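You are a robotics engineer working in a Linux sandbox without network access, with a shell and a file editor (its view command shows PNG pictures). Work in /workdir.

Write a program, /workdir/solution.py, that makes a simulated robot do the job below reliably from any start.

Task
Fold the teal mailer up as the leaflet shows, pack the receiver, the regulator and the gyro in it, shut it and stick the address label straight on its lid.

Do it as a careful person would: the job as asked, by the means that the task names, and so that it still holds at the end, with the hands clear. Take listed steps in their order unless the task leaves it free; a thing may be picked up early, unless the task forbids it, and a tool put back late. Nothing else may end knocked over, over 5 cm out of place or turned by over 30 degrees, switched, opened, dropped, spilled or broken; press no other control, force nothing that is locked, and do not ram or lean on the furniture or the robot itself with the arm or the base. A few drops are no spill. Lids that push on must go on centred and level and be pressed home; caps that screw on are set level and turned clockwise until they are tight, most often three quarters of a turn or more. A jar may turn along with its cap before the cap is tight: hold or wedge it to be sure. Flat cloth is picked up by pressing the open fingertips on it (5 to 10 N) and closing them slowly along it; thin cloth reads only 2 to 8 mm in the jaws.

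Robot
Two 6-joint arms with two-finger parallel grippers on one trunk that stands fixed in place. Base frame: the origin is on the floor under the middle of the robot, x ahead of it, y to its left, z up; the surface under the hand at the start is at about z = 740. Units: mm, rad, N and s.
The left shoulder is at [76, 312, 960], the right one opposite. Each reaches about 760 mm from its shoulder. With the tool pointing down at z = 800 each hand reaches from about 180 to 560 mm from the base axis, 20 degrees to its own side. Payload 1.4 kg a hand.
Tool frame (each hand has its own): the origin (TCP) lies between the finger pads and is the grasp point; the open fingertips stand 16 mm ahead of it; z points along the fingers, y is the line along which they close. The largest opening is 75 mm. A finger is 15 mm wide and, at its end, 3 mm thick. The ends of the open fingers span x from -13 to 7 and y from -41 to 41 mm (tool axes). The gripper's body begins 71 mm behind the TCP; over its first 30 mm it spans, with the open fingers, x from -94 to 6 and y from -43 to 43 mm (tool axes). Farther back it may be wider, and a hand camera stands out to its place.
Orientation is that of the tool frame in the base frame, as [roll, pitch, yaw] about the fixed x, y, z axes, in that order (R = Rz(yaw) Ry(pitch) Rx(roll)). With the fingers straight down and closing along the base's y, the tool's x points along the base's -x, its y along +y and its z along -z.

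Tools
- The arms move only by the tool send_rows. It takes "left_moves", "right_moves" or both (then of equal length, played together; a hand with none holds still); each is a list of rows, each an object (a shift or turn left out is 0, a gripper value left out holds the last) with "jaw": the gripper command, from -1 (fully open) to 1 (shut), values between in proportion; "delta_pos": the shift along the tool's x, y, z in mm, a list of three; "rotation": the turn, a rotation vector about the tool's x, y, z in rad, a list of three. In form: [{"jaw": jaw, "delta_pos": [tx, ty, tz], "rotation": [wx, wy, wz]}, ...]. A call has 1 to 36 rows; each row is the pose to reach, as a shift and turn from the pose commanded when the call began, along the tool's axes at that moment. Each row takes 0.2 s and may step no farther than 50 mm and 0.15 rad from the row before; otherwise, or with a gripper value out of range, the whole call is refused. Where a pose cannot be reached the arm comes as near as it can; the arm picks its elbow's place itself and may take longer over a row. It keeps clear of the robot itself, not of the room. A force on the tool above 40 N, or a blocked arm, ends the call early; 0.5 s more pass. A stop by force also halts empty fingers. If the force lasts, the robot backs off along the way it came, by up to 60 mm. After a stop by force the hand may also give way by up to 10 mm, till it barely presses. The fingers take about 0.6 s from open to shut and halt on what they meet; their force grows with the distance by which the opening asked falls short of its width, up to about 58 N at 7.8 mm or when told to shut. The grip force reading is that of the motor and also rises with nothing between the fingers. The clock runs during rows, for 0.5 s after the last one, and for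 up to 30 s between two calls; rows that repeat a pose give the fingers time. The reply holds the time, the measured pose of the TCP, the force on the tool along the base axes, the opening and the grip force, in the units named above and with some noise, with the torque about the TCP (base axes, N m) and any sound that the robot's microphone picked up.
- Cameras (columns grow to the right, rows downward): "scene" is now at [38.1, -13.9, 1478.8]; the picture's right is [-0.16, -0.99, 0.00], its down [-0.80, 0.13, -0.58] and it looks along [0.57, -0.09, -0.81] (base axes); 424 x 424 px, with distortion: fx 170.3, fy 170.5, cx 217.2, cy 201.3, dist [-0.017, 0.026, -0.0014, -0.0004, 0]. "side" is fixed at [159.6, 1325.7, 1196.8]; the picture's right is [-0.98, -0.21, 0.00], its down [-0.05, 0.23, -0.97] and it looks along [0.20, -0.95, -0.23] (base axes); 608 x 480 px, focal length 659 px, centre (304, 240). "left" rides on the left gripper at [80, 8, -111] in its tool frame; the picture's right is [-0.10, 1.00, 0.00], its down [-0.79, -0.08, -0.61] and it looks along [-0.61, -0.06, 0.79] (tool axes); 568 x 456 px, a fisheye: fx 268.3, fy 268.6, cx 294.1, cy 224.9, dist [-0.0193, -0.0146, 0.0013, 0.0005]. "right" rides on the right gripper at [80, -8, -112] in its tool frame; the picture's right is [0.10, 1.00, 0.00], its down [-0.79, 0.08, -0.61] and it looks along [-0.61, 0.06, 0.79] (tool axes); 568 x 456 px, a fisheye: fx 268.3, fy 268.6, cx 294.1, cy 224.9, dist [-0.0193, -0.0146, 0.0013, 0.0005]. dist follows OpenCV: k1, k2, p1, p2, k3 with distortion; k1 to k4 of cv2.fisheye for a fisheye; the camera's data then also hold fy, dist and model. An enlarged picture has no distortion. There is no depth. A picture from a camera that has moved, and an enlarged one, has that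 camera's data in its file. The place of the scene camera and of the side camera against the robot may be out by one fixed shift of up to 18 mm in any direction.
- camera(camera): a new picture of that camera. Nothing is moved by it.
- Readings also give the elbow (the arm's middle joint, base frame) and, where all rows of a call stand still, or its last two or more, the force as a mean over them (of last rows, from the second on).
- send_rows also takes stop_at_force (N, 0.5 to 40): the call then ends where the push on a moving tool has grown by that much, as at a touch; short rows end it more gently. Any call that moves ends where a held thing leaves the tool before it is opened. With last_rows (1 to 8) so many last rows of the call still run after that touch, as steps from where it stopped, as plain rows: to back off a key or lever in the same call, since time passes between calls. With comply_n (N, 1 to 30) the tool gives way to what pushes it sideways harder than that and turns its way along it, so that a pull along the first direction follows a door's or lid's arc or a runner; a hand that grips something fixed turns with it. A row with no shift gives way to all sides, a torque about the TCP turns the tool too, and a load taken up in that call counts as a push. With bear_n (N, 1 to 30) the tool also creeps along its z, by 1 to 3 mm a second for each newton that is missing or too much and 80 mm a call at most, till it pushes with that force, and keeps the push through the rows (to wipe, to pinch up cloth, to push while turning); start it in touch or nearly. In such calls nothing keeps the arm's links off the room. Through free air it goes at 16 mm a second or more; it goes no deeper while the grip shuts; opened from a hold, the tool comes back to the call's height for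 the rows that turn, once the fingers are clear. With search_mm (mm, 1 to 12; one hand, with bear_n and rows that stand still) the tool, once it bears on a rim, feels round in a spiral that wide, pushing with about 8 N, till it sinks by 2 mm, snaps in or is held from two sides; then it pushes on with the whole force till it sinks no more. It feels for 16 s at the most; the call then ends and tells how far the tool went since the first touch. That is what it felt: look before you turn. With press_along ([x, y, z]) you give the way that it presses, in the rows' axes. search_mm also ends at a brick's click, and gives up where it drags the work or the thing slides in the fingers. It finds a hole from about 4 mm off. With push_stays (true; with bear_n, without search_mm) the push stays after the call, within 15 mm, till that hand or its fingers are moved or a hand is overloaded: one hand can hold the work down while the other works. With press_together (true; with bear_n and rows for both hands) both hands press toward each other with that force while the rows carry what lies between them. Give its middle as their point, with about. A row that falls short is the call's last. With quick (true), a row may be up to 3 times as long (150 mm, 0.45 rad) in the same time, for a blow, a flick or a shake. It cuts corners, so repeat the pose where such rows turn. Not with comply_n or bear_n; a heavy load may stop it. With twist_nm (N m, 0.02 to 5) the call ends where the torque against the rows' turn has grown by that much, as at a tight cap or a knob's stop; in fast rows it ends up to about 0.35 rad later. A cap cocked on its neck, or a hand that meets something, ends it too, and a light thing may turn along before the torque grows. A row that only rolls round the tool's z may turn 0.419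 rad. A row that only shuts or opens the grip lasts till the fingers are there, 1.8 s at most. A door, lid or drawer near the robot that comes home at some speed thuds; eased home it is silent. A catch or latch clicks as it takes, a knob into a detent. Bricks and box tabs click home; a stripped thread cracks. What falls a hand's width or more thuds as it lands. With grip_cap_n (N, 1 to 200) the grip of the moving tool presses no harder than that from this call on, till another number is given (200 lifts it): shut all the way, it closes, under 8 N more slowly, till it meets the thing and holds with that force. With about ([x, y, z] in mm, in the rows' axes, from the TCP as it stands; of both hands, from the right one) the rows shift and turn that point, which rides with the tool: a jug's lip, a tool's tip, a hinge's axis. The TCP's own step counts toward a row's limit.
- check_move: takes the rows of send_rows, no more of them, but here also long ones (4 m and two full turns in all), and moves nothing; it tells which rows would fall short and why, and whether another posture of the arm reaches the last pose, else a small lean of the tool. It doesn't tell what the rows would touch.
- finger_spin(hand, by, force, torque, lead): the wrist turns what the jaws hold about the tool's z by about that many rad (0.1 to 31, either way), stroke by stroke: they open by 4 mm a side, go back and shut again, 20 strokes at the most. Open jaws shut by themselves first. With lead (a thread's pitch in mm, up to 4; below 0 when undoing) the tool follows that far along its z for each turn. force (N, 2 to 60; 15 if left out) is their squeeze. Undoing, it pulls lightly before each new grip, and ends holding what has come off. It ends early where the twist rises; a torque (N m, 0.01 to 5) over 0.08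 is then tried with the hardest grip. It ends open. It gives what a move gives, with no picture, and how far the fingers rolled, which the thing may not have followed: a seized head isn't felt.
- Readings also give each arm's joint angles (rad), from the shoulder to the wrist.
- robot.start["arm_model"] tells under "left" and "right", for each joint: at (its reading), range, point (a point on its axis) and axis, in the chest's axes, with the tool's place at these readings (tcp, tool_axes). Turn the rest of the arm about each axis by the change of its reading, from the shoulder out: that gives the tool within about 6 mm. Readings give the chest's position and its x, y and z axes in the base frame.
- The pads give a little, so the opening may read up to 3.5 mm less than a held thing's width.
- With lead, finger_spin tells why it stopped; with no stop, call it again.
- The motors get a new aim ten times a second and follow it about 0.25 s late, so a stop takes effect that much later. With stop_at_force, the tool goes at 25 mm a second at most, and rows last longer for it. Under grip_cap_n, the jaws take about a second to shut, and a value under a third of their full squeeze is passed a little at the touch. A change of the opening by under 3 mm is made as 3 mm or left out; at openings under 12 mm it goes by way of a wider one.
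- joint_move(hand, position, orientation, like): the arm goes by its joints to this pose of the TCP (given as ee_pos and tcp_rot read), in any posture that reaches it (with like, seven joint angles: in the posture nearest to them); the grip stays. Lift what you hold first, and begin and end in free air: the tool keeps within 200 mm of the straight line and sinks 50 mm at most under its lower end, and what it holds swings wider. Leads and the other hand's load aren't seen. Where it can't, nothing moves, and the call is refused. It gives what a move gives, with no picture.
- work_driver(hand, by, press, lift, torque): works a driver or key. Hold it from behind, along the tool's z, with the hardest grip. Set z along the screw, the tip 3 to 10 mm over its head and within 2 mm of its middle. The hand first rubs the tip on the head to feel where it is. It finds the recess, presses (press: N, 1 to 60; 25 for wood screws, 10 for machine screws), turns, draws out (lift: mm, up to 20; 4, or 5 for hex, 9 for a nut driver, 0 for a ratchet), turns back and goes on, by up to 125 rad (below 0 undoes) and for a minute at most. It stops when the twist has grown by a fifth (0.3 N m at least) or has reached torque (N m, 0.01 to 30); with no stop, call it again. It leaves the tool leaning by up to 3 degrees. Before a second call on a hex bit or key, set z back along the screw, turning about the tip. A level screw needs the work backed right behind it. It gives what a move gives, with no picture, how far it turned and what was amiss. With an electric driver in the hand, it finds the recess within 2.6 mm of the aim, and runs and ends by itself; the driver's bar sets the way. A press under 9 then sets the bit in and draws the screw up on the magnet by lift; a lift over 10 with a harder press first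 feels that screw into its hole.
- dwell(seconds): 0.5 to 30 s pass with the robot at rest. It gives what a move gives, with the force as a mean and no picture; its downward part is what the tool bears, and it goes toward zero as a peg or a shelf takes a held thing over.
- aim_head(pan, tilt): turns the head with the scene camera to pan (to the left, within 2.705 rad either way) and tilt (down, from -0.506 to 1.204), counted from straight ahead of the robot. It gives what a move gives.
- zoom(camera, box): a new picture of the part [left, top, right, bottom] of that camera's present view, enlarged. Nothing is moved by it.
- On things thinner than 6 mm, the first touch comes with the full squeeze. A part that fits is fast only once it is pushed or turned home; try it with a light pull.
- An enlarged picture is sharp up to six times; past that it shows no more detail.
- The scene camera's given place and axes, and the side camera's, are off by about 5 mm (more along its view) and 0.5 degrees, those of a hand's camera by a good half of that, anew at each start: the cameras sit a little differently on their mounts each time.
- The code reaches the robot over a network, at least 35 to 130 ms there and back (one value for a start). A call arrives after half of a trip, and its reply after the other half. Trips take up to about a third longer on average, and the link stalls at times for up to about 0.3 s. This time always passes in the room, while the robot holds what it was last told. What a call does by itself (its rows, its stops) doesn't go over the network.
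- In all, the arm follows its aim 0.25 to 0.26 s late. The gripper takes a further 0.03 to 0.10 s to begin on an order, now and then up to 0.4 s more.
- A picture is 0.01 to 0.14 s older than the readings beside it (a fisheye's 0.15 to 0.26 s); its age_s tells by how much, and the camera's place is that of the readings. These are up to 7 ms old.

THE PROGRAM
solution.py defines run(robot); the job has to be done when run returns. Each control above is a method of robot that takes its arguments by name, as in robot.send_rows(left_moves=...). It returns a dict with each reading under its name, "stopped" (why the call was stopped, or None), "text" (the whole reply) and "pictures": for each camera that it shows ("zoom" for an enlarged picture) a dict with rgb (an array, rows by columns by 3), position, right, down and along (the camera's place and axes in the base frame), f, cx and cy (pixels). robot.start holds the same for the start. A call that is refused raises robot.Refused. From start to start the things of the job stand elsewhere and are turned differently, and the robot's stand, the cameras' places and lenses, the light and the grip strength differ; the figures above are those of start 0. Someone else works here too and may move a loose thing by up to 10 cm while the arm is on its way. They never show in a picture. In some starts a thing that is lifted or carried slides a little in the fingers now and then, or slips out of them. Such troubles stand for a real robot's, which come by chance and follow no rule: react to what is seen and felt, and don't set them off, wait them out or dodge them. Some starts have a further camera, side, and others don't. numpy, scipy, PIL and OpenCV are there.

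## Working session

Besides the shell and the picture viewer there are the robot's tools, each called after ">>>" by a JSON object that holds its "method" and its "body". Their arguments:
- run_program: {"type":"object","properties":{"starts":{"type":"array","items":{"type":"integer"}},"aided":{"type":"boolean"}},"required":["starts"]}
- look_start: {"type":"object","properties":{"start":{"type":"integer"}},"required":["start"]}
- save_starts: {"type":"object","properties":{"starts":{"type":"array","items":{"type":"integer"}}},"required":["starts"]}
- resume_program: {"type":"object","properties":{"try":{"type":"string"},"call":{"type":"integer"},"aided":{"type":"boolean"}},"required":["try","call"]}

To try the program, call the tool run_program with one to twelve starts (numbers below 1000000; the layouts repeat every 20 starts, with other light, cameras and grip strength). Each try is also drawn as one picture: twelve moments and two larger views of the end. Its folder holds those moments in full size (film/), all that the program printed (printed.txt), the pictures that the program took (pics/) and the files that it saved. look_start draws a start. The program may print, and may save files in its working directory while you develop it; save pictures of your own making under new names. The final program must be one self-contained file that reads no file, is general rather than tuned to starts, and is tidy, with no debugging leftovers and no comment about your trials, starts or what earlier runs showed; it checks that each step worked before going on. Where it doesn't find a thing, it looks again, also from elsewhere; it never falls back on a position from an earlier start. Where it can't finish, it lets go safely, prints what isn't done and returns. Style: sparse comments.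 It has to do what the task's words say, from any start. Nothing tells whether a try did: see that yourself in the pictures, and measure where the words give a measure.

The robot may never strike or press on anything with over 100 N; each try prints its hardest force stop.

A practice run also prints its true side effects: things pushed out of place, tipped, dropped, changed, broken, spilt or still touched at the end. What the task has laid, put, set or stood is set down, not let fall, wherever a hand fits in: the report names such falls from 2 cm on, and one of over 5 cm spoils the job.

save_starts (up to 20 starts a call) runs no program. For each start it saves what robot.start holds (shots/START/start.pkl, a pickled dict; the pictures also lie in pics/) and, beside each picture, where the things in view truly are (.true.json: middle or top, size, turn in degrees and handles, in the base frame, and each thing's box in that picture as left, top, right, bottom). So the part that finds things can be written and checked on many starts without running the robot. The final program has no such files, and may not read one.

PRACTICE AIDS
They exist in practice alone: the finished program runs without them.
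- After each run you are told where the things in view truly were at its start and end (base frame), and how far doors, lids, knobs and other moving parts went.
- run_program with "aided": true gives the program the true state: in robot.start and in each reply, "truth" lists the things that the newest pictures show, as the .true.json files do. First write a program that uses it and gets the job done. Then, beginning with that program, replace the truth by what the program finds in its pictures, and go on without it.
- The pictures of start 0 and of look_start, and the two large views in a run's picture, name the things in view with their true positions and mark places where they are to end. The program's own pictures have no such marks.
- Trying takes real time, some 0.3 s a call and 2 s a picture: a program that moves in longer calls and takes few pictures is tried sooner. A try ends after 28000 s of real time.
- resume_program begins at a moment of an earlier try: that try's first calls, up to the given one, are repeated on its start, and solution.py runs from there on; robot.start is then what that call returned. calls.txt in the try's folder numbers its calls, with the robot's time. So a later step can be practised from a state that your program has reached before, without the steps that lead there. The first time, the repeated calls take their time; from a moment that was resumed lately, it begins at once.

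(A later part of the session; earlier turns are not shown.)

>>> {"method": "run_program", "body": {"starts": [80,84,87,92,93,94,95,96,97,85,90,99], "aided": true}}

```text
start 80: the program ran to its end; ended at 825 s after 370 calls; force stops 0; side effects: none; picture: runs/114_start80/film.png
truly, at the start (base frame, mm): teal mailer middle [334.0, -87.0, 741.0], turned -80.0 degrees; receiver middle [533.0, 291.0, 752.0], turned 17.0 degrees; teal mailer inside top [338.0, -87.0, 743.0], turned -80.0 degrees; regulator middle [559.0, 221.0, 753.0], turned 24.0 degrees; gyro middle [507.0, 362.0, 752.0], turned 26.0 degrees; address label middle [354.0, -434.0, 815.0], turned -109.0 degrees; sunscreen middle [315.0, 535.0, 781.0], turned -100.0 degrees; teal mailer front wall middle [248.0, -103.0, 741.0], turned to -0.0 degrees (shut 90.0, open 0.0); teal mailer right outer wall middle [357.0, -210.0, 741.0], turned to -0.0 degrees (shut 90.0, open 0.0); teal mailer right front ear middle [270.0, -216.0, 741.0], turned to -0.0 degrees (shut 90.0, open 0.0); teal mailer back wall middle [421.0, -72.0, 741.0], turned to -0.0 degrees (shut 90.0, open 0.0); teal mailer right wall top middle [363.0, -245.0, 741.0], turned to 0.0 degrees (shut 90.0, open 0.0); teal mailer right back ear middle [440.0, -185.0, 741.0], turned to 0.0 degrees (shut 90.0, open 0.0); teal mailer left front ear middle [228.0, 10.0, 741.0], turned to -0.0 degrees (shut 90.0, open 0.0); teal mailer left outer wall middle [312.0, 36.0, 741.0], turned to -0.0 degrees (shut 90.0, open 0.0); teal mailer right inner wall middle [369.0, -278.0, 741.0], turned to 0.0 degrees (shut 90.0, open 0.0)
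truly, at the end (base frame, mm): teal mailer middle [381.0, -7.0, 741.0], turned -85.0 degrees; receiver middle [374.0, -7.0, 751.0], turned 4.0 degrees; teal mailer inside top [385.0, -7.0, 743.0], turned -85.0 degrees; regulator middle [371.0, 43.0, 752.0], turned 7.0 degrees; gyro middle [378.0, -57.0, 751.0], turned 3.0 degrees; address label middle [386.0, -1.0, 804.0], turned -86.0 degrees; label feeder middle [399.0, -450.0, 777.0], turned -109.0 degrees; sunscreen middle [315.0, 535.0, 781.0], turned -100.0 degrees; stopwatch middle [314.0, 616.0, 748.0], turned -75.0 degrees; field tray middle [445.0, 580.0, 755.0], turned 0.0 degrees; teal mailer right wall top middle [389.0, -97.0, 804.0], turned to 92.2 degrees (shut 90.0, open 0.0); teal mailer right front ear middle [357.0, -100.0, 772.0], turned to 89.5 degrees (shut 90.0, open 0.0); teal mailer left wall top middle [374.0, 83.0, 804.0], turned to 92.5 degrees (shut 90.0, open 0.0); teal mailer right outer wall middle [389.0, -100.0, 773.0], turned to 89.6 degrees (shut 90.0, open 0.0); teal mailer left front ear middle [342.0, 80.0, 772.0], turned to 89.9 degrees (shut 90.0, open 0.0); teal mailer right inner wall middle [388.0, -93.0, 773.0], turned to 87.2 degrees (shut 90.0, open 0.0)
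truly, parts that move: teal mailer front wall turns from 90 (shut) to 0 (open) degrees: -0 at the start, -0 to 136.8 on the way, 89.4 at the end; teal mailer right outer wall turns from 90 (shut) to 0 (open) degrees: -0 at the start, -0 to 90.6 on the way, 89.6 at the end; teal mailer right front ear turns from 90 (shut) to 0 (open) degrees: -0 at the start, -4.2 to 171.2 on the way, 89.5 at the end; teal mailer back wall turns from 90 (shut) to 0 (open) degrees: -0 at the start, -0 to 148.8 on the way, 90.9 at the end; teal mailer right wall top turns from 90 (shut) to 0 (open) degrees: 0 at the start, 0 to 98.1 on the way, 92.2 at the end; teal mailer right back ear turns from 90 (shut) to 0 (open) degrees: 0 at the start, -29.2 to 169.1 on the way, 89.5 at the end; teal mailer left front ear turns from 90 (shut) to 0 (open) degrees: -0 at the start, -4.2 to 170.3 on the way, 89.9 at the end; teal mailer left outer wall turns from 90 (shut) to 0 (open) degrees: -0 at the start, -0.3 to 90.7 on the way, 89.6 at the end

start 84: the program ran to its end; ended at 868 s after 398 calls; force stops 0; side effects: none; picture: runs/114_start84/film.png
truly, at the start (base frame, mm): teal mailer middle [258.0, -112.0, 741.0], turned -104.0 degrees; receiver middle [343.0, 270.0, 752.0], turned -10.0 degrees; teal mailer inside top [262.0, -113.0, 743.0], turned -104.0 degrees; regulator middle [335.0, 195.0, 753.0], turned -3.0 degrees; gyro middle [351.0, 345.0, 752.0], turned -1.0 degrees; address label middle [328.0, -466.0, 815.0], turned -94.0 degrees; teal mailer left inner wall middle [306.0, 76.0, 741.0], turned to 0.0 degrees (shut 90.0, open 0.0); teal mailer left wall top middle [297.0, 43.0, 741.0], turned to 0.0 degrees (shut 90.0, open 0.0); teal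 mailer left outer wall middle [289.0, 9.0, 741.0], turned to -0.0 degrees (shut 90.0, open 0.0); teal mailer left front ear middle [202.0, 20.0, 741.0], turned to -0.0 degrees (shut 90.0, open 0.0); teal mailer front wall middle [173.0, -91.0, 741.0], turned to 0.0 degrees (shut 90.0, open 0.0); teal mailer back wall middle [343.0, -134.0, 741.0], turned to -0.0 degrees (shut 90.0, open 0.0); teal mailer right outer wall middle [227.0, -234.0, 741.0], turned to -0.0 degrees (shut 90.0, open 0.0); teal mailer left back ear middle [370.0, -22.0, 741.0], turned to 0.0 degrees (shut 90.0, open 0.0); teal mailer right front ear middle [146.0, -203.0, 741.0], turned to -0.0 degrees (shut 90.0, open 0.0); teal mailer right back ear middle [314.0, -245.0, 741.0], turned to 0.0 degrees (shut 90.0, open 0.0)
truly, at the end (base frame, mm): teal mailer middle [368.0, -8.0, 741.0], turned -90.0 degrees; receiver middle [368.0, -6.0, 751.0], turned 1.0 degrees; teal mailer inside top [372.0, -8.0, 743.0], turned -90.0 degrees; regulator middle [367.0, 40.0, 752.0], turned -2.0 degrees; gyro middle [357.0, -58.0, 751.0], turned -1.0 degrees; address label middle [370.0, -15.0, 804.0], turned -90.0 degrees; sunscreen middle [215.0, 485.0, 781.0], turned -100.0 degrees; label feeder middle [375.0, -470.0, 777.0], turned -94.0 degrees; stopwatch middle [214.0, 566.0, 748.0], turned -75.0 degrees; field tray middle [345.0, 530.0, 755.0], turned 0.0 degrees; spares tray middle [348.0, 270.0, 746.0], turned -7.0 degrees; teal mailer right wall top middle [368.0, -99.0, 804.0], turned to 92.1 degrees (shut 90.0, open 0.0); teal mailer left wall top middle [368.0, 82.0, 804.0], turned to 93.0 degrees (shut 90.0, open 0.0); teal mailer right outer wall middle [368.0, -102.0, 773.0], turned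 to 89.6 degrees (shut 90.0, open 0.0); teal mailer left front ear middle [337.0, 82.0, 772.0], turned to 89.8 degrees (shut 90.0, open 0.0); teal mailer right inner wall middle [368.0, -95.0, 773.0], turned to 87.3 degrees (shut 90.0, open 0.0)
truly, parts that move: teal mailer left inner wall turns from 90 (shut) to 0 (open) degrees: 0 at the start, 0 to 109.5 on the way, 86.4 at the end; teal mailer left wall top turns from 90 (shut) to 0 (open) degrees: 0 at the start, -0.3 to 94.8 on the way, 93 at the end; teal mailer left outer wall turns from 90 (shut) to 0 (open) degrees: -0 at the start, -0.1 to 90.6 on the way, 89.6 at the end; teal mailer left front ear turns from 90 (shut) to 0 (open) degrees: -0 at the start, -3.6 to 168.9 on the way, 89.8 at the end; teal mailer front wall turns from 90 (shut) to 0 (open) degrees: 0 at the start, 0 to 136.5 on the way, 89.3 at the end; teal mailer back wall turns from 90 (shut) to 0 (open) degrees: -0 at the start, -0 to 148.4 on the way, 91.1 at the end; teal mailer right outer wall turns from 90 (shut) to 0 (open) degrees: -0 at the start, -0 to 90.6 on the way, 89.6 at the end; teal mailer left back ear turns from 90 (shut) to 0 (open) degrees: 0 at the start, -11.7 to 143.3 on the way, 89.5 at the end

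start 87: the program ran to its end; ended at 879 s after 429 calls; force stops 0; side effects: none; picture: runs/114_start87/film.png
truly, at the start (base frame, mm): teal mailer middle [263.0, -44.0, 741.0], turned -102.0 degrees; receiver middle [308.0, 342.0, 752.0], turned -145.0 degrees; teal mailer inside top [267.0, -45.0, 743.0], turned -102.0 degrees; regulator middle [262.0, 402.0, 753.0], turned -138.0 degrees; gyro middle [353.0, 283.0, 752.0], turned -136.0 degrees; address label middle [251.0, -363.0, 815.0], turned -91.0 degrees; teal mailer back wall middle [349.0, -63.0, 741.0], turned to -0.0 degrees (shut 90.0, open 0.0); teal mailer left inner wall middle [305.0, 146.0, 741.0], turned to 0.0 degrees (shut 90.0, open 0.0); teal mailer front wall middle [178.0, -25.0, 741.0], turned to 0.0 degrees (shut 90.0, open 0.0); teal mailer left wall top middle [298.0, 112.0, 741.0], turned to 0.0 degrees (shut 90.0, open 0.0); teal mailer left outer wall middle [290.0, 78.0, 741.0], turned to -0.0 degrees (shut 90.0, open 0.0); spares tray middle [308.0, 342.0, 746.0], turned -142.0 degrees; teal mailer right outer wall middle [236.0, -166.0, 741.0], turned to -0.0 degrees (shut 90.0, open 0.0); teal mailer left back ear middle [373.0, 50.0, 741.0], turned to 0.0 degrees (shut 90.0, open 0.0); teal mailer left front ear middle [203.0, 87.0, 741.0], turned to -0.0 degrees (shut 90.0, open 0.0); teal mailer right back ear middle [323.0, -175.0, 741.0], turned to 0.0 degrees (shut 90.0, open 0.0)
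truly, at the end (base frame, mm): teal mailer middle [382.0, -10.0, 741.0], turned -88.0 degrees; receiver middle [377.0, -10.0, 751.0], turned -179.0 degrees; teal mailer inside top [386.0, -10.0, 743.0], turned -88.0 degrees; regulator middle [376.0, 40.0, 752.0], turned -178.0 degrees; gyro middle [375.0, -60.0, 751.0], turned -179.0 degrees; address label middle [382.0, -10.0, 804.0], turned -86.0 degrees; label feeder middle [299.0, -365.0, 777.0], turned -90.0 degrees; spares tray middle [308.0, 345.0, 746.0], turned -142.0 degrees; sunscreen middle [215.0, 585.0, 781.0], turned -100.0 degrees; field tray middle [345.0, 630.0, 755.0], turned 0.0 degrees; stopwatch middle [214.0, 666.0, 748.0], turned -75.0 degrees; teal mailer right wall top middle [385.0, -101.0, 804.0], turned to 92.4 degrees (shut 90.0, open 0.0); teal mailer left wall top middle [379.0, 80.0, 804.0], turned to 92.8 degrees (shut 90.0, open 0.0); teal mailer right front ear middle [353.0, -101.0, 772.0], turned to 89.5 degrees (shut 90.0, open 0.0); teal mailer left front ear middle [348.0, 78.0, 772.0], turned to 89.9 degrees (shut 90.0, open 0.0); teal mailer right outer wall middle [385.0, -104.0, 773.0], turned to 89.6 degrees (shut 90.0, open 0.0)
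truly, parts that move: teal mailer back wall turns from 90 (shut) to 0 (open) degrees: -0 at the start, -0.1 to 148.9 on the way, 91 at the end; teal mailer left inner wall turns from 90 (shut) to 0 (open) degrees: 0 at the start, 0 to 106.4 on the way, 86.5 at the end; teal mailer front wall turns from 90 (shut) to 0 (open) degrees: 0 at the start, 0 to 137.5 on the way, 89.4 at the end; teal mailer left wall top turns from 90 (shut) to 0 (open) degrees: 0 at the start, -0.3 to 98.8 on the way, 92.8 at the end; teal mailer left outer wall turns from 90 (shut) to 0 (open) degrees: -0 at the start, -0.2 to 90.6 on the way, 89.6 at the end; teal mailer right outer wall turns from 90 (shut) to 0 (open) degrees: -0 at the start, -0 to 90.6 on the way, 89.6 at the end; teal mailer left back ear turns from 90 (shut) to 0 (open) degrees: 0 at the start, -12.3 to 150.3 on the way, 89.5 at the end; teal mailer left front ear turns from 90 (shut) to 0 (open) degrees: -0 at the start, -5.3 to 169.5 on the way, 89.9 at the end

start 92: the program ran to its end; ended at 820 s after 379 calls; force stops 0; side effects: none; picture: runs/114_start92/film.png
truly, at the start (base frame, mm): teal mailer middle [411.0, -11.0, 741.0], turned -71.0 degrees; receiver middle [618.0, 360.0, 752.0], turned -156.0 degrees; teal mailer inside top [415.0, -10.0, 743.0], turned -71.0 degrees; regulator middle [584.0, 427.0, 753.0], turned -149.0 degrees; gyro middle [652.0, 294.0, 752.0], turned -147.0 degrees; address label middle [442.0, -373.0, 815.0], turned -59.0 degrees; teal mailer front wall middle [328.0, -39.0, 741.0], turned to 0.0 degrees (shut 90.0, open 0.0); teal mailer right front ear middle [365.0, -147.0, 741.0], turned to -0.0 degrees (shut 90.0, open 0.0); teal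 mailer right outer wall middle [451.0, -129.0, 741.0], turned to -0.0 degrees (shut 90.0, open 0.0); teal mailer right wall top middle [462.0, -163.0, 741.0], turned to 0.0 degrees (shut 90.0, open 0.0); teal mailer left front ear middle [292.0, 71.0, 741.0], turned to -0.0 degrees (shut 90.0, open 0.0); teal mailer right inner wall middle [473.0, -195.0, 741.0], turned to 0.0 degrees (shut 90.0, open 0.0); sunscreen middle [365.0, 585.0, 781.0], turned -100.0 degrees; teal mailer back wall middle [494.0, 17.0, 741.0], turned to -0.0 degrees (shut 90.0, open 0.0); teal mailer left outer wall middle [371.0, 108.0, 741.0], turned to -0.0 degrees (shut 90.0, open 0.0); teal mailer right back ear middle [529.0, -92.0, 741.0], turned to 0.0 degrees (shut 90.0, open 0.0)
truly, at the end (base frame, mm): teal mailer middle [363.0, -7.0, 741.0], turned -89.0 degrees; receiver middle [356.0, -5.0, 751.0], turned -179.0 degrees; teal mailer inside top [367.0, -7.0, 743.0], turned -89.0 degrees; regulator middle [353.0, 43.0, 752.0], turned -178.0 degrees; gyro middle [352.0, -52.0, 751.0], turned -180.0 degrees; address label middle [364.0, -7.0, 804.0], turned -91.0 degrees; sunscreen middle [365.0, 585.0, 781.0], turned -100.0 degrees; label feeder middle [483.0, -348.0, 777.0], turned -59.0 degrees; teal mailer right wall top middle [364.0, -97.0, 804.0], turned to 92.6 degrees (shut 90.0, open 0.0); teal mailer right front ear middle [332.0, -97.0, 772.0], turned to 89.5 degrees (shut 90.0, open 0.0); teal mailer right outer wall middle [364.0, -100.0, 773.0], turned to 89.6 degrees (shut 90.0, open 0.0); teal mailer left wall top middle [362.0, 84.0, 804.0], turned to 92.9 degrees (shut 90.0, open 0.0); teal mailer right inner wall middle [364.0, -93.0, 773.0], turned to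 86.8 degrees (shut 90.0, open 0.0); teal mailer left front ear middle [330.0, 83.0, 772.0], turned to 89.9 degrees (shut 90.0, open 0.0); teal mailer right lid wing middle [365.0, -86.0, 779.0], turned to 97.7 degrees (shut 90.0, open 0.0); teal mailer left outer wall middle [362.0, 87.0, 773.0], turned to 89.6 degrees (shut 90.0, open 0.0)
truly, parts that move: teal mailer front wall turns from 90 (shut) to 0 (open) degrees: 0 at the start, 0 to 136.7 on the way, 89.5 at the end; teal mailer right front ear turns from 90 (shut) to 0 (open) degrees: -0 at the start, -3.9 to 170.5 on the way, 89.5 at the end; teal mailer right outer wall turns from 90 (shut) to 0 (open) degrees: -0 at the start, -0 to 90.6 on the way, 89.6 at the end; teal mailer right wall top turns from 90 (shut) to 0 (open) degrees: 0 at the start, -0.1 to 98.1 on the way, 92.6 at the end; teal mailer left front ear turns from 90 (shut) to 0 (open) degrees: -0 at the start, -3.9 to 170.1 on the way, 89.9 at the end; teal mailer right inner wall turns from 90 (shut) to 0 (open) degrees: 0 at the start, -0.1 to 100 on the way, 86.8 at the end; teal mailer back wall turns from 90 (shut) to 0 (open) degrees: -0 at the start, -0 to 148.7 on the way, 90.9 at the end; teal mailer left outer wall turns from 90 (shut) to 0 (open) degrees: -0 at the start, -0.4 to 90.7 on the way, 89.6 at the end

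start 93: the program ran to its end; ended at 774 s after 356 calls; force stops 0; side effects: none; picture: runs/114_start93/film.png
truly, at the start (base frame, mm): teal mailer middle [349.0, -32.0, 741.0], turned -84.0 degrees; receiver middle [393.0, 412.0, 752.0], turned 109.0 degrees; teal mailer inside top [353.0, -32.0, 743.0], turned -84.0 degrees; regulator middle [462.0, 440.0, 753.0], turned 116.0 degrees; gyro middle [323.0, 383.0, 752.0], turned 118.0 degrees; address label middle [341.0, -354.0, 815.0], turned -115.0 degrees; teal mailer front wall middle [262.0, -41.0, 741.0], turned to 0.0 degrees (shut 90.0, open 0.0); teal mailer right front ear middle [274.0, -155.0, 741.0], turned to -0.0 degrees (shut 90.0, open 0.0); teal mailer left front ear middle [252.0, 73.0, 741.0], turned to -0.0 degrees (shut 90.0, open 0.0); teal mailer right outer wall middle [362.0, -157.0, 741.0], turned to -0.0 degrees (shut 90.0, open 0.0); teal mailer left outer wall middle [337.0, 92.0, 741.0], turned to -0.0 degrees (shut 90.0, open 0.0); teal mailer back wall middle [437.0, -24.0, 741.0], turned to -0.0 degrees (shut 90.0, open 0.0); teal mailer right wall top middle [365.0, -192.0, 741.0], turned to 0.0 degrees (shut 90.0, open 0.0); teal mailer left wall top middle [334.0, 127.0, 741.0], turned to 0.0 degrees (shut 90.0, open 0.0); teal mailer right back ear middle [447.0, -138.0, 741.0], turned to 0.0 degrees (shut 90.0, open 0.0); teal mailer right inner wall middle [368.0, -226.0, 741.0], turned to 0.0 degrees (shut 90.0, open 0.0)
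truly, at the end (base frame, mm): teal mailer middle [388.0, -1.0, 741.0], turned -85.0 degrees; receiver middle [383.0, 2.0, 751.0], turned 7.0 degrees; teal mailer inside top [392.0, -1.0, 743.0], turned -85.0 degrees; regulator middle [374.0, 50.0, 752.0], turned -173.0 degrees; gyro middle [383.0, -52.0, 751.0], turned -174.0 degrees; address label middle [386.0, -4.0, 804.0], turned -85.0 degrees; label feeder middle [385.0, -374.0, 777.0], turned -115.0 degrees; spares tray middle [393.0, 412.0, 746.0], turned 112.0 degrees; sunscreen middle [265.0, 635.0, 781.0], turned -100.0 degrees; teal mailer right wall top middle [396.0, -91.0, 804.0], turned to 92.2 degrees (shut 90.0, open 0.0); teal mailer right front ear middle [365.0, -94.0, 772.0], turned to 89.5 degrees (shut 90.0, open 0.0); teal mailer left wall top middle [380.0, 88.0, 804.0], turned to 92.7 degrees (shut 90.0, open 0.0); teal mailer left front ear middle [348.0, 85.0, 772.0], turned to 89.9 degrees (shut 90.0, open 0.0); teal mailer right outer wall middle [397.0, -95.0, 773.0], turned to 89.6 degrees (shut 90.0, open 0.0); stopwatch middle [264.0, 716.0, 748.0], turned -75.0 degrees; teal mailer left outer wall middle [380.0, 92.0, 773.0], turned to 89.6 degrees (shut 90.0, open 0.0)
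truly, parts that move: teal mailer front wall turns from 90 (shut) to 0 (open) degrees: 0 at the start, 0 to 137.2 on the way, 89.4 at the end; teal mailer right front ear turns from 90 (shut) to 0 (open) degrees: -0 at the start, -4.8 to 171.2 on the way, 89.5 at the end; teal mailer left front ear turns from 90 (shut) to 0 (open) degrees: -0 at the start, -4.8 to 166.8 on the way, 89.9 at the end; teal mailer right outer wall turns from 90 (shut) to 0 (open) degrees: -0 at the start, -0 to 90.6 on the way, 89.6 at the end; teal mailer left outer wall turns from 90 (shut) to 0 (open) degrees: -0 at the start, -0.1 to 90.6 on the way, 89.6 at the end; teal mailer back wall turns from 90 (shut) to 0 (open) degrees: -0 at the start, -0 to 147.4 on the way, 91 at the end; teal mailer right wall top turns from 90 (shut) to 0 (open) degrees: 0 at the start, 0 to 98.5 on the way, 92.2 at the end; teal mailer left wall top turns from 90 (shut) to 0 (open) degrees: 0 at the start, -0.3 to 96.1 on the way, 92.7 at the end

start 94: the program ran to its end; ended at 795 s after 358 calls; force stops 0; side effects: none; picture: runs/114_start94/film.png
truly, at the start (base frame, mm): teal mailer middle [374.0, -110.0, 741.0], turned -62.0 degrees; receiver middle [519.0, 252.0, 752.0], turned -121.0 degrees; teal mailer inside top [377.0, -108.0, 743.0], turned -62.0 degrees; regulator middle [453.0, 287.0, 753.0], turned -114.0 degrees; gyro middle [586.0, 217.0, 752.0], turned -112.0 degrees; address label middle [410.0, -433.0, 815.0], turned -81.0 degrees; sunscreen middle [315.0, 535.0, 781.0], turned -100.0 degrees; teal mailer front wall middle [296.0, -152.0, 741.0], turned to 0.0 degrees (shut 90.0, open 0.0); stopwatch middle [314.0, 616.0, 748.0], turned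 -75.0 degrees; teal mailer right front ear middle [352.0, -252.0, 741.0], turned to -0.0 degrees (shut 90.0, open 0.0); teal mailer left front ear middle [243.0, -50.0, 741.0], turned to -0.0 degrees (shut 90.0, open 0.0); field tray middle [445.0, 580.0, 755.0], turned 0.0 degrees; teal mailer right outer wall middle [433.0, -220.0, 741.0], turned to -0.0 degrees (shut 90.0, open 0.0); teal mailer left outer wall middle [314.0, 0.0, 741.0], turned to -0.0 degrees (shut 90.0, open 0.0); teal mailer right wall top middle [449.0, -251.0, 741.0], turned to 0.0 degrees (shut 90.0, open 0.0); teal mailer back wall middle [451.0, -68.0, 741.0], turned to -0.0 degrees (shut 90.0, open 0.0)
truly, at the end (base frame, mm): teal mailer middle [383.0, -9.0, 741.0], turned -86.0 degrees; receiver middle [373.0, -5.0, 751.0], turned -175.0 degrees; teal mailer inside top [387.0, -8.0, 743.0], turned -86.0 degrees; regulator middle [368.0, 42.0, 752.0], turned -174.0 degrees; gyro middle [377.0, -59.0, 751.0], turned -177.0 degrees; address label middle [385.0, -9.0, 804.0], turned -86.0 degrees; sunscreen middle [315.0, 535.0, 781.0], turned -100.0 degrees; label feeder middle [457.0, -425.0, 777.0], turned -81.0 degrees; stopwatch middle [314.0, 616.0, 748.0], turned -75.0 degrees; field tray middle [445.0, 580.0, 755.0], turned 0.0 degrees; teal mailer right wall top middle [390.0, -99.0, 804.0], turned to 92.7 degrees (shut 90.0, open 0.0); teal mailer right front ear middle [359.0, -101.0, 772.0], turned to 89.5 degrees (shut 90.0, open 0.0); teal mailer left wall top middle [377.0, 81.0, 804.0], turned to 92.6 degrees (shut 90.0, open 0.0); teal mailer left front ear middle [345.0, 79.0, 772.0], turned to 89.8 degrees (shut 90.0, open 0.0); teal mailer right outer wall middle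 [391.0, -102.0, 773.0], turned to 89.6 degrees (shut 90.0, open 0.0); spares tray middle [520.0, 253.0, 746.0], turned -118.0 degrees
truly, parts that move: teal mailer front wall turns from 90 (shut) to 0 (open) degrees: 0 at the start, 0 to 136.5 on the way, 89.4 at the end; teal mailer right front ear turns from 90 (shut) to 0 (open) degrees: -0 at the start, -3.7 to 170.7 on the way, 89.5 at the end; teal mailer left front ear turns from 90 (shut) to 0 (open) degrees: -0 at the start, -3.7 to 169.1 on the way, 89.8 at the end; teal mailer right outer wall turns from 90 (shut) to 0 (open) degrees: -0 at the start, -0 to 90.6 on the way, 89.6 at the end; teal mailer left outer wall turns from 90 (shut) to 0 (open) degrees: -0 at the start, -0.2 to 90.7 on the way, 89.6 at the end; teal mailer right wall top turns from 90 (shut) to 0 (open) degrees: 0 at the start, 0 to 98.2 on the way, 92.7 at the end; teal mailer back wall turns from 90 (shut) to 0 (open) degrees: -0 at the start, -0 to 148.8 on the way, 90.9 at the end; teal mailer right inner wall turns from 90 (shut) to 0 (open) degrees: 0 at the start, -0.1 to 104.4 on the way, 86.7 at the end

start 95: the program ran to its end; ended at 811 s after 370 calls; force stops 0; side effects: none; picture: runs/114_start95/film.png
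truly, at the start (base frame, mm): teal mailer middle [257.0, -3.0, 741.0], turned -98.0 degrees; receiver middle [355.0, 417.0, 752.0], turned -84.0 degrees; teal mailer inside top [261.0, -3.0, 743.0], turned -98.0 degrees; regulator middle [281.0, 406.0, 753.0], turned -77.0 degrees; gyro middle [430.0, 428.0, 752.0], turned -75.0 degrees; address label middle [252.0, -333.0, 815.0], turned -98.0 degrees; teal mailer back wall middle [344.0, -14.0, 741.0], turned to -0.0 degrees (shut 90.0, open 0.0); teal mailer front wall middle [170.0, 9.0, 741.0], turned to 0.0 degrees (shut 90.0, open 0.0); teal mailer left inner wall middle [283.0, 190.0, 741.0], turned to 0.0 degrees (shut 90.0, open 0.0); teal mailer left outer wall middle [273.0, 121.0, 741.0], turned to -0.0 degrees (shut 90.0, open 0.0); teal mailer left back ear middle [358.0, 100.0, 741.0], turned to 0.0 degrees (shut 90.0, open 0.0); teal mailer left wall top middle [278.0, 156.0, 741.0], turned to 0.0 degrees (shut 90.0, open 0.0); teal mailer right outer wall middle [240.0, -127.0, 741.0], turned to -0.0 degrees (shut 90.0, open 0.0); teal mailer left front ear middle [186.0, 123.0, 741.0], turned to -0.0 degrees (shut 90.0, open 0.0); teal mailer right back ear middle [327.0, -128.0, 741.0], turned to 0.0 degrees (shut 90.0, open 0.0); spares tray middle [355.0, 417.0, 746.0], turned -81.0 degrees
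truly, at the end (base frame, mm): teal mailer middle [374.0, 6.0, 741.0], turned -89.0 degrees; receiver middle [371.0, 9.0, 751.0], turned 180.0 degrees; teal mailer inside top [378.0, 6.0, 743.0], turned -89.0 degrees; regulator middle [366.0, 59.0, 752.0], turned -179.0 degrees; gyro middle [368.0, -40.0, 751.0], turned 179.0 degrees; address label middle [374.0, 4.0, 804.0], turned -89.0 degrees; label feeder middle [300.0, -340.0, 777.0], turned -98.0 degrees; spares tray middle [353.0, 418.0, 746.0], turned -81.0 degrees; sunscreen middle [215.0, 635.0, 781.0], turned -100.0 degrees; teal mailer left wall top middle [372.0, 96.0, 804.0], turned to 92.9 degrees (shut 90.0, open 0.0); field tray middle [345.0, 680.0, 755.0], turned 0.0 degrees; teal mailer left front ear middle [341.0, 96.0, 772.0], turned to 89.9 degrees (shut 90.0, open 0.0); teal mailer right wall top middle [375.0, -84.0, 805.0], turned to 87.5 degrees (shut 90.0, open 0.0); teal mailer left outer wall middle [372.0, 100.0, 773.0], turned to 89.6 degrees (shut 90.0, open 0.0); teal mailer right front ear middle [343.0, -84.0, 772.0], turned to 89.5 degrees (shut 90.0, open 0.0); stopwatch middle [214.0, 716.0, 748.0], turned -75.0 degrees
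truly, parts that move: teal mailer back wall turns from 90 (shut) to 0 (open) degrees: -0 at the start, -0 to 147.6 on the way, 91 at the end; teal mailer front wall turns from 90 (shut) to 0 (open) degrees: 0 at the start, 0 to 136.4 on the way, 89.4 at the end; teal mailer left inner wall turns from 90 (shut) to 0 (open) degrees: 0 at the start, 0 to 111.3 on the way, 86.4 at the end; teal mailer left outer wall turns from 90 (shut) to 0 (open) degrees: -0 at the start, -0.2 to 90.6 on the way, 89.6 at the end; teal mailer left back ear turns from 90 (shut) to 0 (open) degrees: 0 at the start, -10.2 to 146.4 on the way, 89.5 at the end; teal mailer left wall top turns from 90 (shut) to 0 (open) degrees: 0 at the start, -0.3 to 94.8 on the way, 92.9 at the end; teal mailer right outer wall turns from 90 (shut) to 0 (open) degrees: -0 at the start, -0 to 90.6 on the way, 89.6 at the end; teal mailer left front ear turns from 90 (shut) to 0 (open) degrees: -0 at the start, -3.5 to 167.2 on the way, 89.9 at the end

start 96: the program ran to its end; ended at 799 s after 361 calls; force stops 0; side effects: none; picture: runs/114_start96/film.png
truly, at the start (base frame, mm): teal mailer middle [277.0, -100.0, 741.0], turned -113.0 degrees; receiver middle [254.0, 297.0, 752.0], turned 0.0 degrees; teal mailer inside top [280.0, -101.0, 743.0], turned -113.0 degrees; regulator middle [258.0, 222.0, 753.0], turned 7.0 degrees; gyro middle [250.0, 372.0, 752.0], turned 9.0 degrees; address label middle [306.0, -448.0, 815.0], turned -115.0 degrees; teal mailer back wall middle [358.0, -135.0, 741.0], turned to -0.0 degrees (shut 90.0, open 0.0); teal mailer left back ear middle [402.0, -29.0, 741.0], turned to 0.0 degrees (shut 90.0, open 0.0); teal mailer left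 outer wall middle [326.0, 15.0, 741.0], turned to -0.0 degrees (shut 90.0, open 0.0); teal mailer left inner wall middle [354.0, 78.0, 741.0], turned to 0.0 degrees (shut 90.0, open 0.0); teal mailer front wall middle [196.0, -65.0, 741.0], turned to 0.0 degrees (shut 90.0, open 0.0); teal mailer left wall top middle [340.0, 47.0, 741.0], turned to 0.0 degrees (shut 90.0, open 0.0); spares tray middle [254.0, 297.0, 746.0], turned 3.0 degrees; teal mailer lid middle [437.0, -169.0, 741.0], turned to -0.0 degrees (shut 90.0, open 0.0); teal mailer left front ear middle [243.0, 40.0, 741.0], turned to -0.0 degrees (shut 90.0, open 0.0); teal mailer right back ear middle [311.0, -240.0, 741.0], turned to 0.0 degrees (shut 90.0, open 0.0)
truly, at the end (base frame, mm): teal mailer middle [383.0, -14.0, 741.0], turned -88.0 degrees; receiver middle [375.0, -11.0, 751.0], turned -1.0 degrees; teal mailer inside top [387.0, -13.0, 743.0], turned -88.0 degrees; regulator middle [368.0, 38.0, 752.0], turned 0.0 degrees; gyro middle [373.0, -65.0, 751.0], turned 1.0 degrees; address label middle [383.0, -7.0, 804.0], turned -87.0 degrees; label feeder middle [350.0, -468.0, 777.0], turned -115.0 degrees; sunscreen middle [215.0, 535.0, 781.0], turned -100.0 degrees; spares tray middle [254.0, 296.0, 746.0], turned 3.0 degrees; field tray middle [345.0, 580.0, 755.0], turned 0.0 degrees; stopwatch middle [214.0, 616.0, 748.0], turned -75.0 degrees; teal mailer right wall top middle [387.0, -104.0, 804.0], turned to 92.3 degrees (shut 90.0, open 0.0); teal mailer left wall top middle [379.0, 77.0, 804.0], turned to 92.7 degrees (shut 90.0, open 0.0); teal mailer left front ear middle [347.0, 75.0, 772.0], turned to 90.0 degrees (shut 90.0, open 0.0); teal mailer right outer wall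 middle [387.0, -107.0, 773.0], turned to 89.6 degrees (shut 90.0, open 0.0); teal mailer left outer wall middle [379.0, 80.0, 773.0], turned to 89.6 degrees (shut 90.0, open 0.0)
truly, parts that move: teal mailer back wall turns from 90 (shut) to 0 (open) degrees: -0 at the start, -0 to 148.7 on the way, 90.9 at the end; teal mailer left back ear turns from 90 (shut) to 0 (open) degrees: 0 at the start, -12.3 to 148.6 on the way, 89.5 at the end; teal mailer left outer wall turns from 90 (shut) to 0 (open) degrees: -0 at the start, -0.1 to 90.7 on the way, 89.6 at the end; teal mailer left inner wall turns from 90 (shut) to 0 (open) degrees: 0 at the start, 0 to 110.4 on the way, 86.6 at the end; teal mailer front wall turns from 90 (shut) to 0 (open) degrees: 0 at the start, 0 to 136.6 on the way, 89.4 at the end; teal mailer left wall top turns from 90 (shut) to 0 (open) degrees: 0 at the start, -0.3 to 98.3 on the way, 92.7 at the end; teal mailer lid turns from 90 (shut) to 0 (open) degrees: -0 at the start, -11 to 91.5 on the way, 91.5 at the end; teal mailer left front ear turns from 90 (shut) to 0 (open) degrees: -0 at the start, -3.9 to 170.6 on the way, 90 at the end

start 97: the program ran to its end; ended at 822 s after 380 calls; force stops 0; side effects: none; picture: runs/114_start97/film.png
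truly, at the start (base frame, mm): teal mailer middle [348.0, -40.0, 741.0], turned -73.0 degrees; receiver middle [559.0, 240.0, 752.0], turned -84.0 degrees; teal mailer inside top [351.0, -39.0, 743.0], turned -73.0 degrees; regulator middle [485.0, 229.0, 753.0], turned -77.0 degrees; gyro middle [633.0, 252.0, 752.0], turned -75.0 degrees; address label middle [351.0, -458.0, 815.0], turned -88.0 degrees; sunscreen middle [315.0, 535.0, 781.0], turned -100.0 degrees; teal mailer front wall middle [264.0, -65.0, 741.0], turned to 0.0 degrees (shut 90.0, open 0.0); teal mailer right front ear middle [298.0, -175.0, 741.0], turned to -0.0 degrees (shut 90.0, open 0.0); teal mailer right outer wall middle [384.0, -160.0, 741.0], turned to -0.0 degrees (shut 90.0, open 0.0); teal mailer right wall top middle [394.0, -193.0, 741.0], turned to 0.0 degrees (shut 90.0, open 0.0); stopwatch middle [314.0, 616.0, 748.0], turned -75.0 degrees; teal mailer back wall middle [432.0, -14.0, 741.0], turned to -0.0 degrees (shut 90.0, open 0.0); teal mailer right inner wall middle [404.0, -226.0, 741.0], turned to 0.0 degrees (shut 90.0, open 0.0); teal mailer right back ear middle [464.0, -125.0, 741.0], turned to 0.0 degrees (shut 90.0, open 0.0); teal mailer left front ear middle [231.0, 45.0, 741.0], turned to -0.0 degrees (shut 90.0, open 0.0)
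truly, at the end (base frame, mm): teal mailer middle [375.0, -6.0, 741.0], turned -86.0 degrees; receiver middle [368.0, -4.0, 751.0], turned 4.0 degrees; teal mailer inside top [379.0, -5.0, 743.0], turned -86.0 degrees; regulator middle [365.0, 43.0, 752.0], turned 3.0 degrees; gyro middle [377.0, -56.0, 751.0], turned 1.0 degrees; address label middle [380.0, 0.0, 804.0], turned -84.0 degrees; sunscreen middle [315.0, 535.0, 781.0], turned -100.0 degrees; label feeder middle [399.0, -457.0, 777.0], turned -87.0 degrees; stopwatch middle [314.0, 616.0, 748.0], turned -75.0 degrees; field tray middle [445.0, 580.0, 755.0], turned 0.0 degrees; teal mailer right wall top middle [380.0, -96.0, 804.0], turned to 92.2 degrees (shut 90.0, open 0.0); teal mailer right front ear middle [348.0, -98.0, 772.0], turned to 89.5 degrees (shut 90.0, open 0.0); teal mailer left wall top middle [369.0, 84.0, 804.0], turned to 92.8 degrees (shut 90.0, open 0.0); teal mailer right outer wall middle [380.0, -99.0, 773.0], turned to 89.6 degrees (shut 90.0, open 0.0); teal mailer left front ear middle [337.0, 82.0, 772.0], turned to 89.8 degrees (shut 90.0, open 0.0); teal mailer right inner wall middle [380.0, -92.0, 773.0], turned to 87.2 degrees (shut 90.0, open 0.0)
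truly, parts that move: teal mailer front wall turns from 90 (shut) to 0 (open) degrees: 0 at the start, 0 to 136.6 on the way, 89.4 at the end; teal mailer right front ear turns from 90 (shut) to 0 (open) degrees: -0 at the start, -3.8 to 168.8 on the way, 89.5 at the end; teal mailer right outer wall turns from 90 (shut) to 0 (open) degrees: -0 at the start, -0 to 90.6 on the way, 89.6 at the end; teal mailer right wall top turns from 90 (shut) to 0 (open) degrees: 0 at the start, 0 to 98.2 on the way, 92.2 at the end; teal mailer back wall turns from 90 (shut) to 0 (open) degrees: -0 at the start, -0 to 148.6 on the way, 90.9 at the end; teal mailer right inner wall turns from 90 (shut) to 0 (open) degrees: 0 at the start, 0 to 110 on the way, 87.2 at the end; teal mailer right back ear turns from 90 (shut) to 0 (open) degrees: 0 at the start, -28.4 to 170.5 on the way, 89.5 at the end; teal mailer left front ear turns from 90 (shut) to 0 (open) degrees: -0 at the start, -3.8 to 169.5 on the way, 89.8 at the end

start 85: the program ran to its end; ended at 875 s after 396 calls; force stops 0; side effects: none; picture: runs/114_start85/film.png
truly, at the start (base frame, mm): teal mailer middle [399.0, -82.0, 741.0], turned -75.0 degrees; receiver middle [596.0, 251.0, 752.0], turned -116.0 degrees; teal mailer inside top [403.0, -81.0, 743.0], turned -75.0 degrees; regulator middle [527.0, 280.0, 753.0], turned -109.0 degrees; gyro middle [665.0, 222.0, 752.0], turned -107.0 degrees; address label middle [391.0, -485.0, 815.0], turned -70.0 degrees; teal mailer left inner wall middle [348.0, 106.0, 741.0], turned to 0.0 degrees (shut 90.0, open 0.0); teal mailer left wall top middle [357.0, 72.0, 741.0], turned to 0.0 degrees (shut 90.0, open 0.0); teal mailer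 left outer wall middle [366.0, 39.0, 741.0], turned to -0.0 degrees (shut 90.0, open 0.0); teal mailer left front ear middle [285.0, 6.0, 741.0], turned to -0.0 degrees (shut 90.0, open 0.0); teal mailer left back ear middle [452.0, 52.0, 741.0], turned to 0.0 degrees (shut 90.0, open 0.0); label feeder middle [436.0, -469.0, 777.0], turned -70.0 degrees; teal mailer front wall middle [315.0, -105.0, 741.0], turned to 0.0 degrees (shut 90.0, open 0.0); teal mailer left lid wing middle [540.0, 66.0, 741.0], turned to 0.0 degrees (shut 90.0, open 0.0); teal mailer back wall middle [484.0, -58.0, 741.0], turned to -0.0 degrees (shut 90.0, open 0.0); teal mailer lid middle [567.0, -35.0, 741.0], turned to -0.0 degrees (shut 90.0, open 0.0)
truly, at the end (base frame, mm): teal mailer middle [381.0, -15.0, 741.0], turned -87.0 degrees; receiver middle [372.0, -15.0, 751.0], turned -179.0 degrees; teal mailer inside top [385.0, -15.0, 743.0], turned -87.0 degrees; regulator middle [372.0, 36.0, 752.0], turned -177.0 degrees; gyro middle [374.0, -64.0, 751.0], turned -177.0 degrees; address label middle [385.0, -22.0, 805.0], turned -86.0 degrees; sunscreen middle [315.0, 485.0, 781.0], turned -100.0 degrees; stopwatch middle [314.0, 566.0, 748.0], turned -75.0 degrees; label feeder middle [436.0, -469.0, 777.0], turned -70.0 degrees; field tray middle [445.0, 530.0, 755.0], turned 0.0 degrees; teal mailer right wall top middle [385.0, -105.0, 804.0], turned to 92.0 degrees (shut 90.0, open 0.0); teal mailer right front ear middle [354.0, -107.0, 772.0], turned to 89.5 degrees (shut 90.0, open 0.0); teal mailer left wall top middle [377.0, 75.0, 804.0], turned to 92.7 degrees (shut 90.0, open 0.0); teal mailer left front ear middle [345.0, 73.0, 772.0], turned to 89.7 degrees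 (shut 90.0, open 0.0); teal mailer right outer wall middle [385.0, -109.0, 773.0], turned to 89.6 degrees (shut 90.0, open 0.0); teal mailer left outer wall middle [377.0, 78.0, 773.0], turned to 89.6 degrees (shut 90.0, open 0.0)
truly, parts that move: teal mailer left inner wall turns from 90 (shut) to 0 (open) degrees: 0 at the start, 0 to 111.3 on the way, 86.6 at the end; teal mailer left wall top turns from 90 (shut) to 0 (open) degrees: 0 at the start, -0.3 to 98 on the way, 92.7 at the end; teal mailer left outer wall turns from 90 (shut) to 0 (open) degrees: -0 at the start, -0.1 to 90.5 on the way, 89.6 at the end; teal mailer left front ear turns from 90 (shut) to 0 (open) degrees: -0 at the start, -4.8 to 162.8 on the way, 89.7 at the end; teal mailer left back ear turns from 90 (shut) to 0 (open) degrees: 0 at the start, -12.9 to 158.3 on the way, 89.5 at the end; teal mailer front wall turns from 90 (shut) to 0 (open) degrees: 0 at the start, 0 to 137.2 on the way, 89.4 at the end; teal mailer left lid wing turns from 90 (shut) to 0 (open) degrees: 0 at the start, -29.8 to 172 on the way, 97.4 at the end; teal mailer back wall turns from 90 (shut) to 0 (open) degrees: -0 at the start, -0 to 149 on the way, 91 at the end

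start 90: the program ran to its end; ended at 792 s after 354 calls; force stops 0; side effects: none; picture: runs/114_start90/film.png
truly, at the start (base frame, mm): teal mailer middle [356.0, -23.0, 741.0], turned -76.0 degrees; receiver middle [542.0, 322.0, 752.0], turned -159.0 degrees; teal mailer inside top [360.0, -22.0, 743.0], turned -76.0 degrees; regulator middle [512.0, 390.0, 753.0], turned -152.0 degrees; gyro middle [572.0, 253.0, 752.0], turned -150.0 degrees; address label middle [371.0, -451.0, 815.0], turned -122.0 degrees; sunscreen middle [315.0, 535.0, 781.0], turned -100.0 degrees; stopwatch middle [314.0, 616.0, 748.0], turned -75.0 degrees; teal mailer front wall middle [271.0, -45.0, 741.0], turned to 0.0 degrees (shut 90.0, open 0.0); teal mailer right front ear middle [300.0, -156.0, 741.0], turned to -0.0 degrees (shut 90.0, open 0.0); field tray middle [445.0, 580.0, 755.0], turned 0.0 degrees; teal mailer right outer wall middle [386.0, -145.0, 741.0], turned to -0.0 degrees (shut 90.0, open 0.0); teal mailer left front ear middle [244.0, 67.0, 741.0], turned to -0.0 degrees (shut 90.0, open 0.0); teal mailer right wall top middle [394.0, -179.0, 741.0], turned to 0.0 degrees (shut 90.0, open 0.0); teal mailer left outer wall middle [326.0, 98.0, 741.0], turned to -0.0 degrees (shut 90.0, open 0.0); teal mailer right inner wall middle [403.0, -212.0, 741.0], turned to 0.0 degrees (shut 90.0, open 0.0)
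truly, at the end (base frame, mm): teal mailer middle [370.0, -9.0, 741.0], turned -90.0 degrees; receiver middle [364.0, -7.0, 751.0], turned 179.0 degrees; teal mailer inside top [374.0, -9.0, 743.0], turned -90.0 degrees; regulator middle [363.0, 43.0, 752.0], turned -180.0 degrees; gyro middle [363.0, -54.0, 751.0], turned -180.0 degrees; address label middle [371.0, -13.0, 804.0], turned -91.0 degrees; sunscreen middle [315.0, 535.0, 781.0], turned -100.0 degrees; label feeder middle [411.0, -477.0, 777.0], turned -122.0 degrees; stopwatch middle [314.0, 616.0, 748.0], turned -75.0 degrees; field tray middle [445.0, 580.0, 755.0], turned 0.0 degrees; teal mailer right wall top middle [370.0, -99.0, 804.0], turned to 92.3 degrees (shut 90.0, open 0.0); teal mailer left wall top middle [371.0, 81.0, 804.0], turned to 92.9 degrees (shut 90.0, open 0.0); teal mailer right outer wall middle [370.0, -102.0, 773.0], turned to 89.6 degrees (shut 90.0, open 0.0); teal mailer left front ear middle [339.0, 81.0, 772.0], turned to 89.9 degrees (shut 90.0, open 0.0); teal mailer right inner wall middle [370.0, -95.0, 773.0], turned to 87.1 degrees (shut 90.0, open 0.0); spares tray middle [543.0, 322.0, 746.0], turned -157.0 degrees
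truly, parts that move: teal mailer front wall turns from 90 (shut) to 0 (open) degrees: 0 at the start, 0 to 136.9 on the way, 89.3 at the end; teal mailer right front ear turns from 90 (shut) to 0 (open) degrees: -0 at the start, -4.4 to 170 on the way, 89.5 at the end; teal mailer right outer wall turns from 90 (shut) to 0 (open) degrees: -0 at the start, -0 to 90.6 on the way, 89.6 at the end; teal mailer left front ear turns from 90 (shut) to 0 (open) degrees: -0 at the start, -4.4 to 171.3 on the way, 89.9 at the end; teal mailer right wall top turns from 90 (shut) to 0 (open) degrees: 0 at the start, 0 to 98.2 on the way, 92.3 at the end; teal mailer left outer wall turns from 90 (shut) to 0 (open) degrees: -0 at the start, -0.4 to 90.7 on the way, 89.6 at the end; teal mailer right inner wall turns from 90 (shut) to 0 (open) degrees: 0 at the start, 0 to 104.8 on the way, 87.1 at the end; teal mailer left inner wall turns from 90 (shut) to 0 (open) degrees: 0 at the start, 0 to 110 on the way, 86.4 at the end

start 99: the program ran to its end; ended at 797 s after 360 calls; force stops 0; side effects: none; picture: runs/114_start99/film.png
truly, at the start (base frame, mm): teal mailer middle [281.0, 49.0, 741.0], turned -76.0 degrees; receiver middle [439.0, 394.0, 752.0], turned 28.0 degrees; teal mailer inside top [285.0, 50.0, 743.0], turned -76.0 degrees; regulator middle [477.0, 329.0, 753.0], turned 35.0 degrees; gyro middle [400.0, 458.0, 752.0], turned 37.0 degrees; address label middle [305.0, -338.0, 815.0], turned -80.0 degrees; teal mailer front wall middle [196.0, 28.0, 741.0], turned to 0.0 degrees (shut 90.0, open 0.0); teal mailer right outer wall middle [311.0, -73.0, 741.0], turned to -0.0 degrees (shut 90.0, open 0.0); teal mailer right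 front ear middle [224.0, -83.0, 741.0], turned to -0.0 degrees (shut 90.0, open 0.0); teal mailer back wall middle [367.0, 70.0, 741.0], turned to -0.0 degrees (shut 90.0, open 0.0); teal mailer right wall top middle [319.0, -106.0, 741.0], turned to 0.0 degrees (shut 90.0, open 0.0); teal mailer right back ear middle [393.0, -42.0, 741.0], turned to 0.0 degrees (shut 90.0, open 0.0); teal mailer left outer wall middle [252.0, 170.0, 741.0], turned to -0.0 degrees (shut 90.0, open 0.0); teal mailer left front ear middle [170.0, 140.0, 741.0], turned to -0.0 degrees (shut 90.0, open 0.0); teal mailer right inner wall middle [327.0, -140.0, 741.0], turned to 0.0 degrees (shut 90.0, open 0.0); teal mailer left inner wall middle [235.0, 237.0, 741.0], turned to 0.0 degrees (shut 90.0, open 0.0)
truly, at the end (base frame, mm): teal mailer middle [370.0, 24.0, 741.0], turned -90.0 degrees; receiver middle [368.0, 24.0, 751.0], turned 0.0 degrees; teal mailer inside top [374.0, 24.0, 743.0], turned -90.0 degrees; regulator middle [364.0, 75.0, 752.0], turned 1.0 degrees; gyro middle [360.0, -24.0, 751.0], turned -1.0 degrees; address label middle [363.0, 24.0, 804.0], turned -91.0 degrees; label feeder middle [353.0, -330.0, 777.0], turned -80.0 degrees; spares tray middle [442.0, 392.0, 746.0], turned 31.0 degrees; sunscreen middle [215.0, 635.0, 781.0], turned -100.0 degrees; teal mailer left wall top middle [369.0, 114.0, 804.0], turned to 92.9 degrees (shut 90.0, open 0.0); teal mailer left front ear middle [338.0, 113.0, 772.0], turned to 89.9 degrees (shut 90.0, open 0.0); teal mailer left outer wall middle [369.0, 117.0, 773.0], turned to 89.6 degrees (shut 90.0, open 0.0); teal mailer left inner wall middle [369.0, 110.0, 773.0], turned to 86.4 degrees (shut 90.0,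 open 0.0); teal mailer left lid wing middle [371.0, 103.0, 779.0], turned to 97.5 degrees (shut 90.0, open 0.0); field tray middle [345.0, 680.0, 755.0], turned 0.0 degrees; teal mailer left back ear middle [400.0, 114.0, 771.0], turned to 89.5 degrees (shut 90.0, open 0.0)
truly, parts that move: teal mailer front wall turns from 90 (shut) to 0 (open) degrees: 0 at the start, 0 to 136.4 on the way, 89.3 at the end; teal mailer right outer wall turns from 90 (shut) to 0 (open) degrees: -0 at the start, -0 to 90.6 on the way, 89.6 at the end; teal mailer right front ear turns from 90 (shut) to 0 (open) degrees: -0 at the start, -3.6 to 169.7 on the way, 89.5 at the end; teal mailer back wall turns from 90 (shut) to 0 (open) degrees: -0 at the start, -0.1 to 147.7 on the way, 91.1 at the end; teal mailer right wall top turns from 90 (shut) to 0 (open) degrees: 0 at the start, 0 to 98.4 on the way, 92 at the end; teal mailer right back ear turns from 90 (shut) to 0 (open) degrees: 0 at the start, -26.8 to 172 on the way, 89.5 at the end; teal mailer left outer wall turns from 90 (shut) to 0 (open) degrees: -0 at the start, -0.2 to 90.7 on the way, 89.6 at the end; teal mailer left front ear turns from 90 (shut) to 0 (open) degrees: -0 at the start, -3.6 to 170.8 on the way, 89.9 at the end
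```

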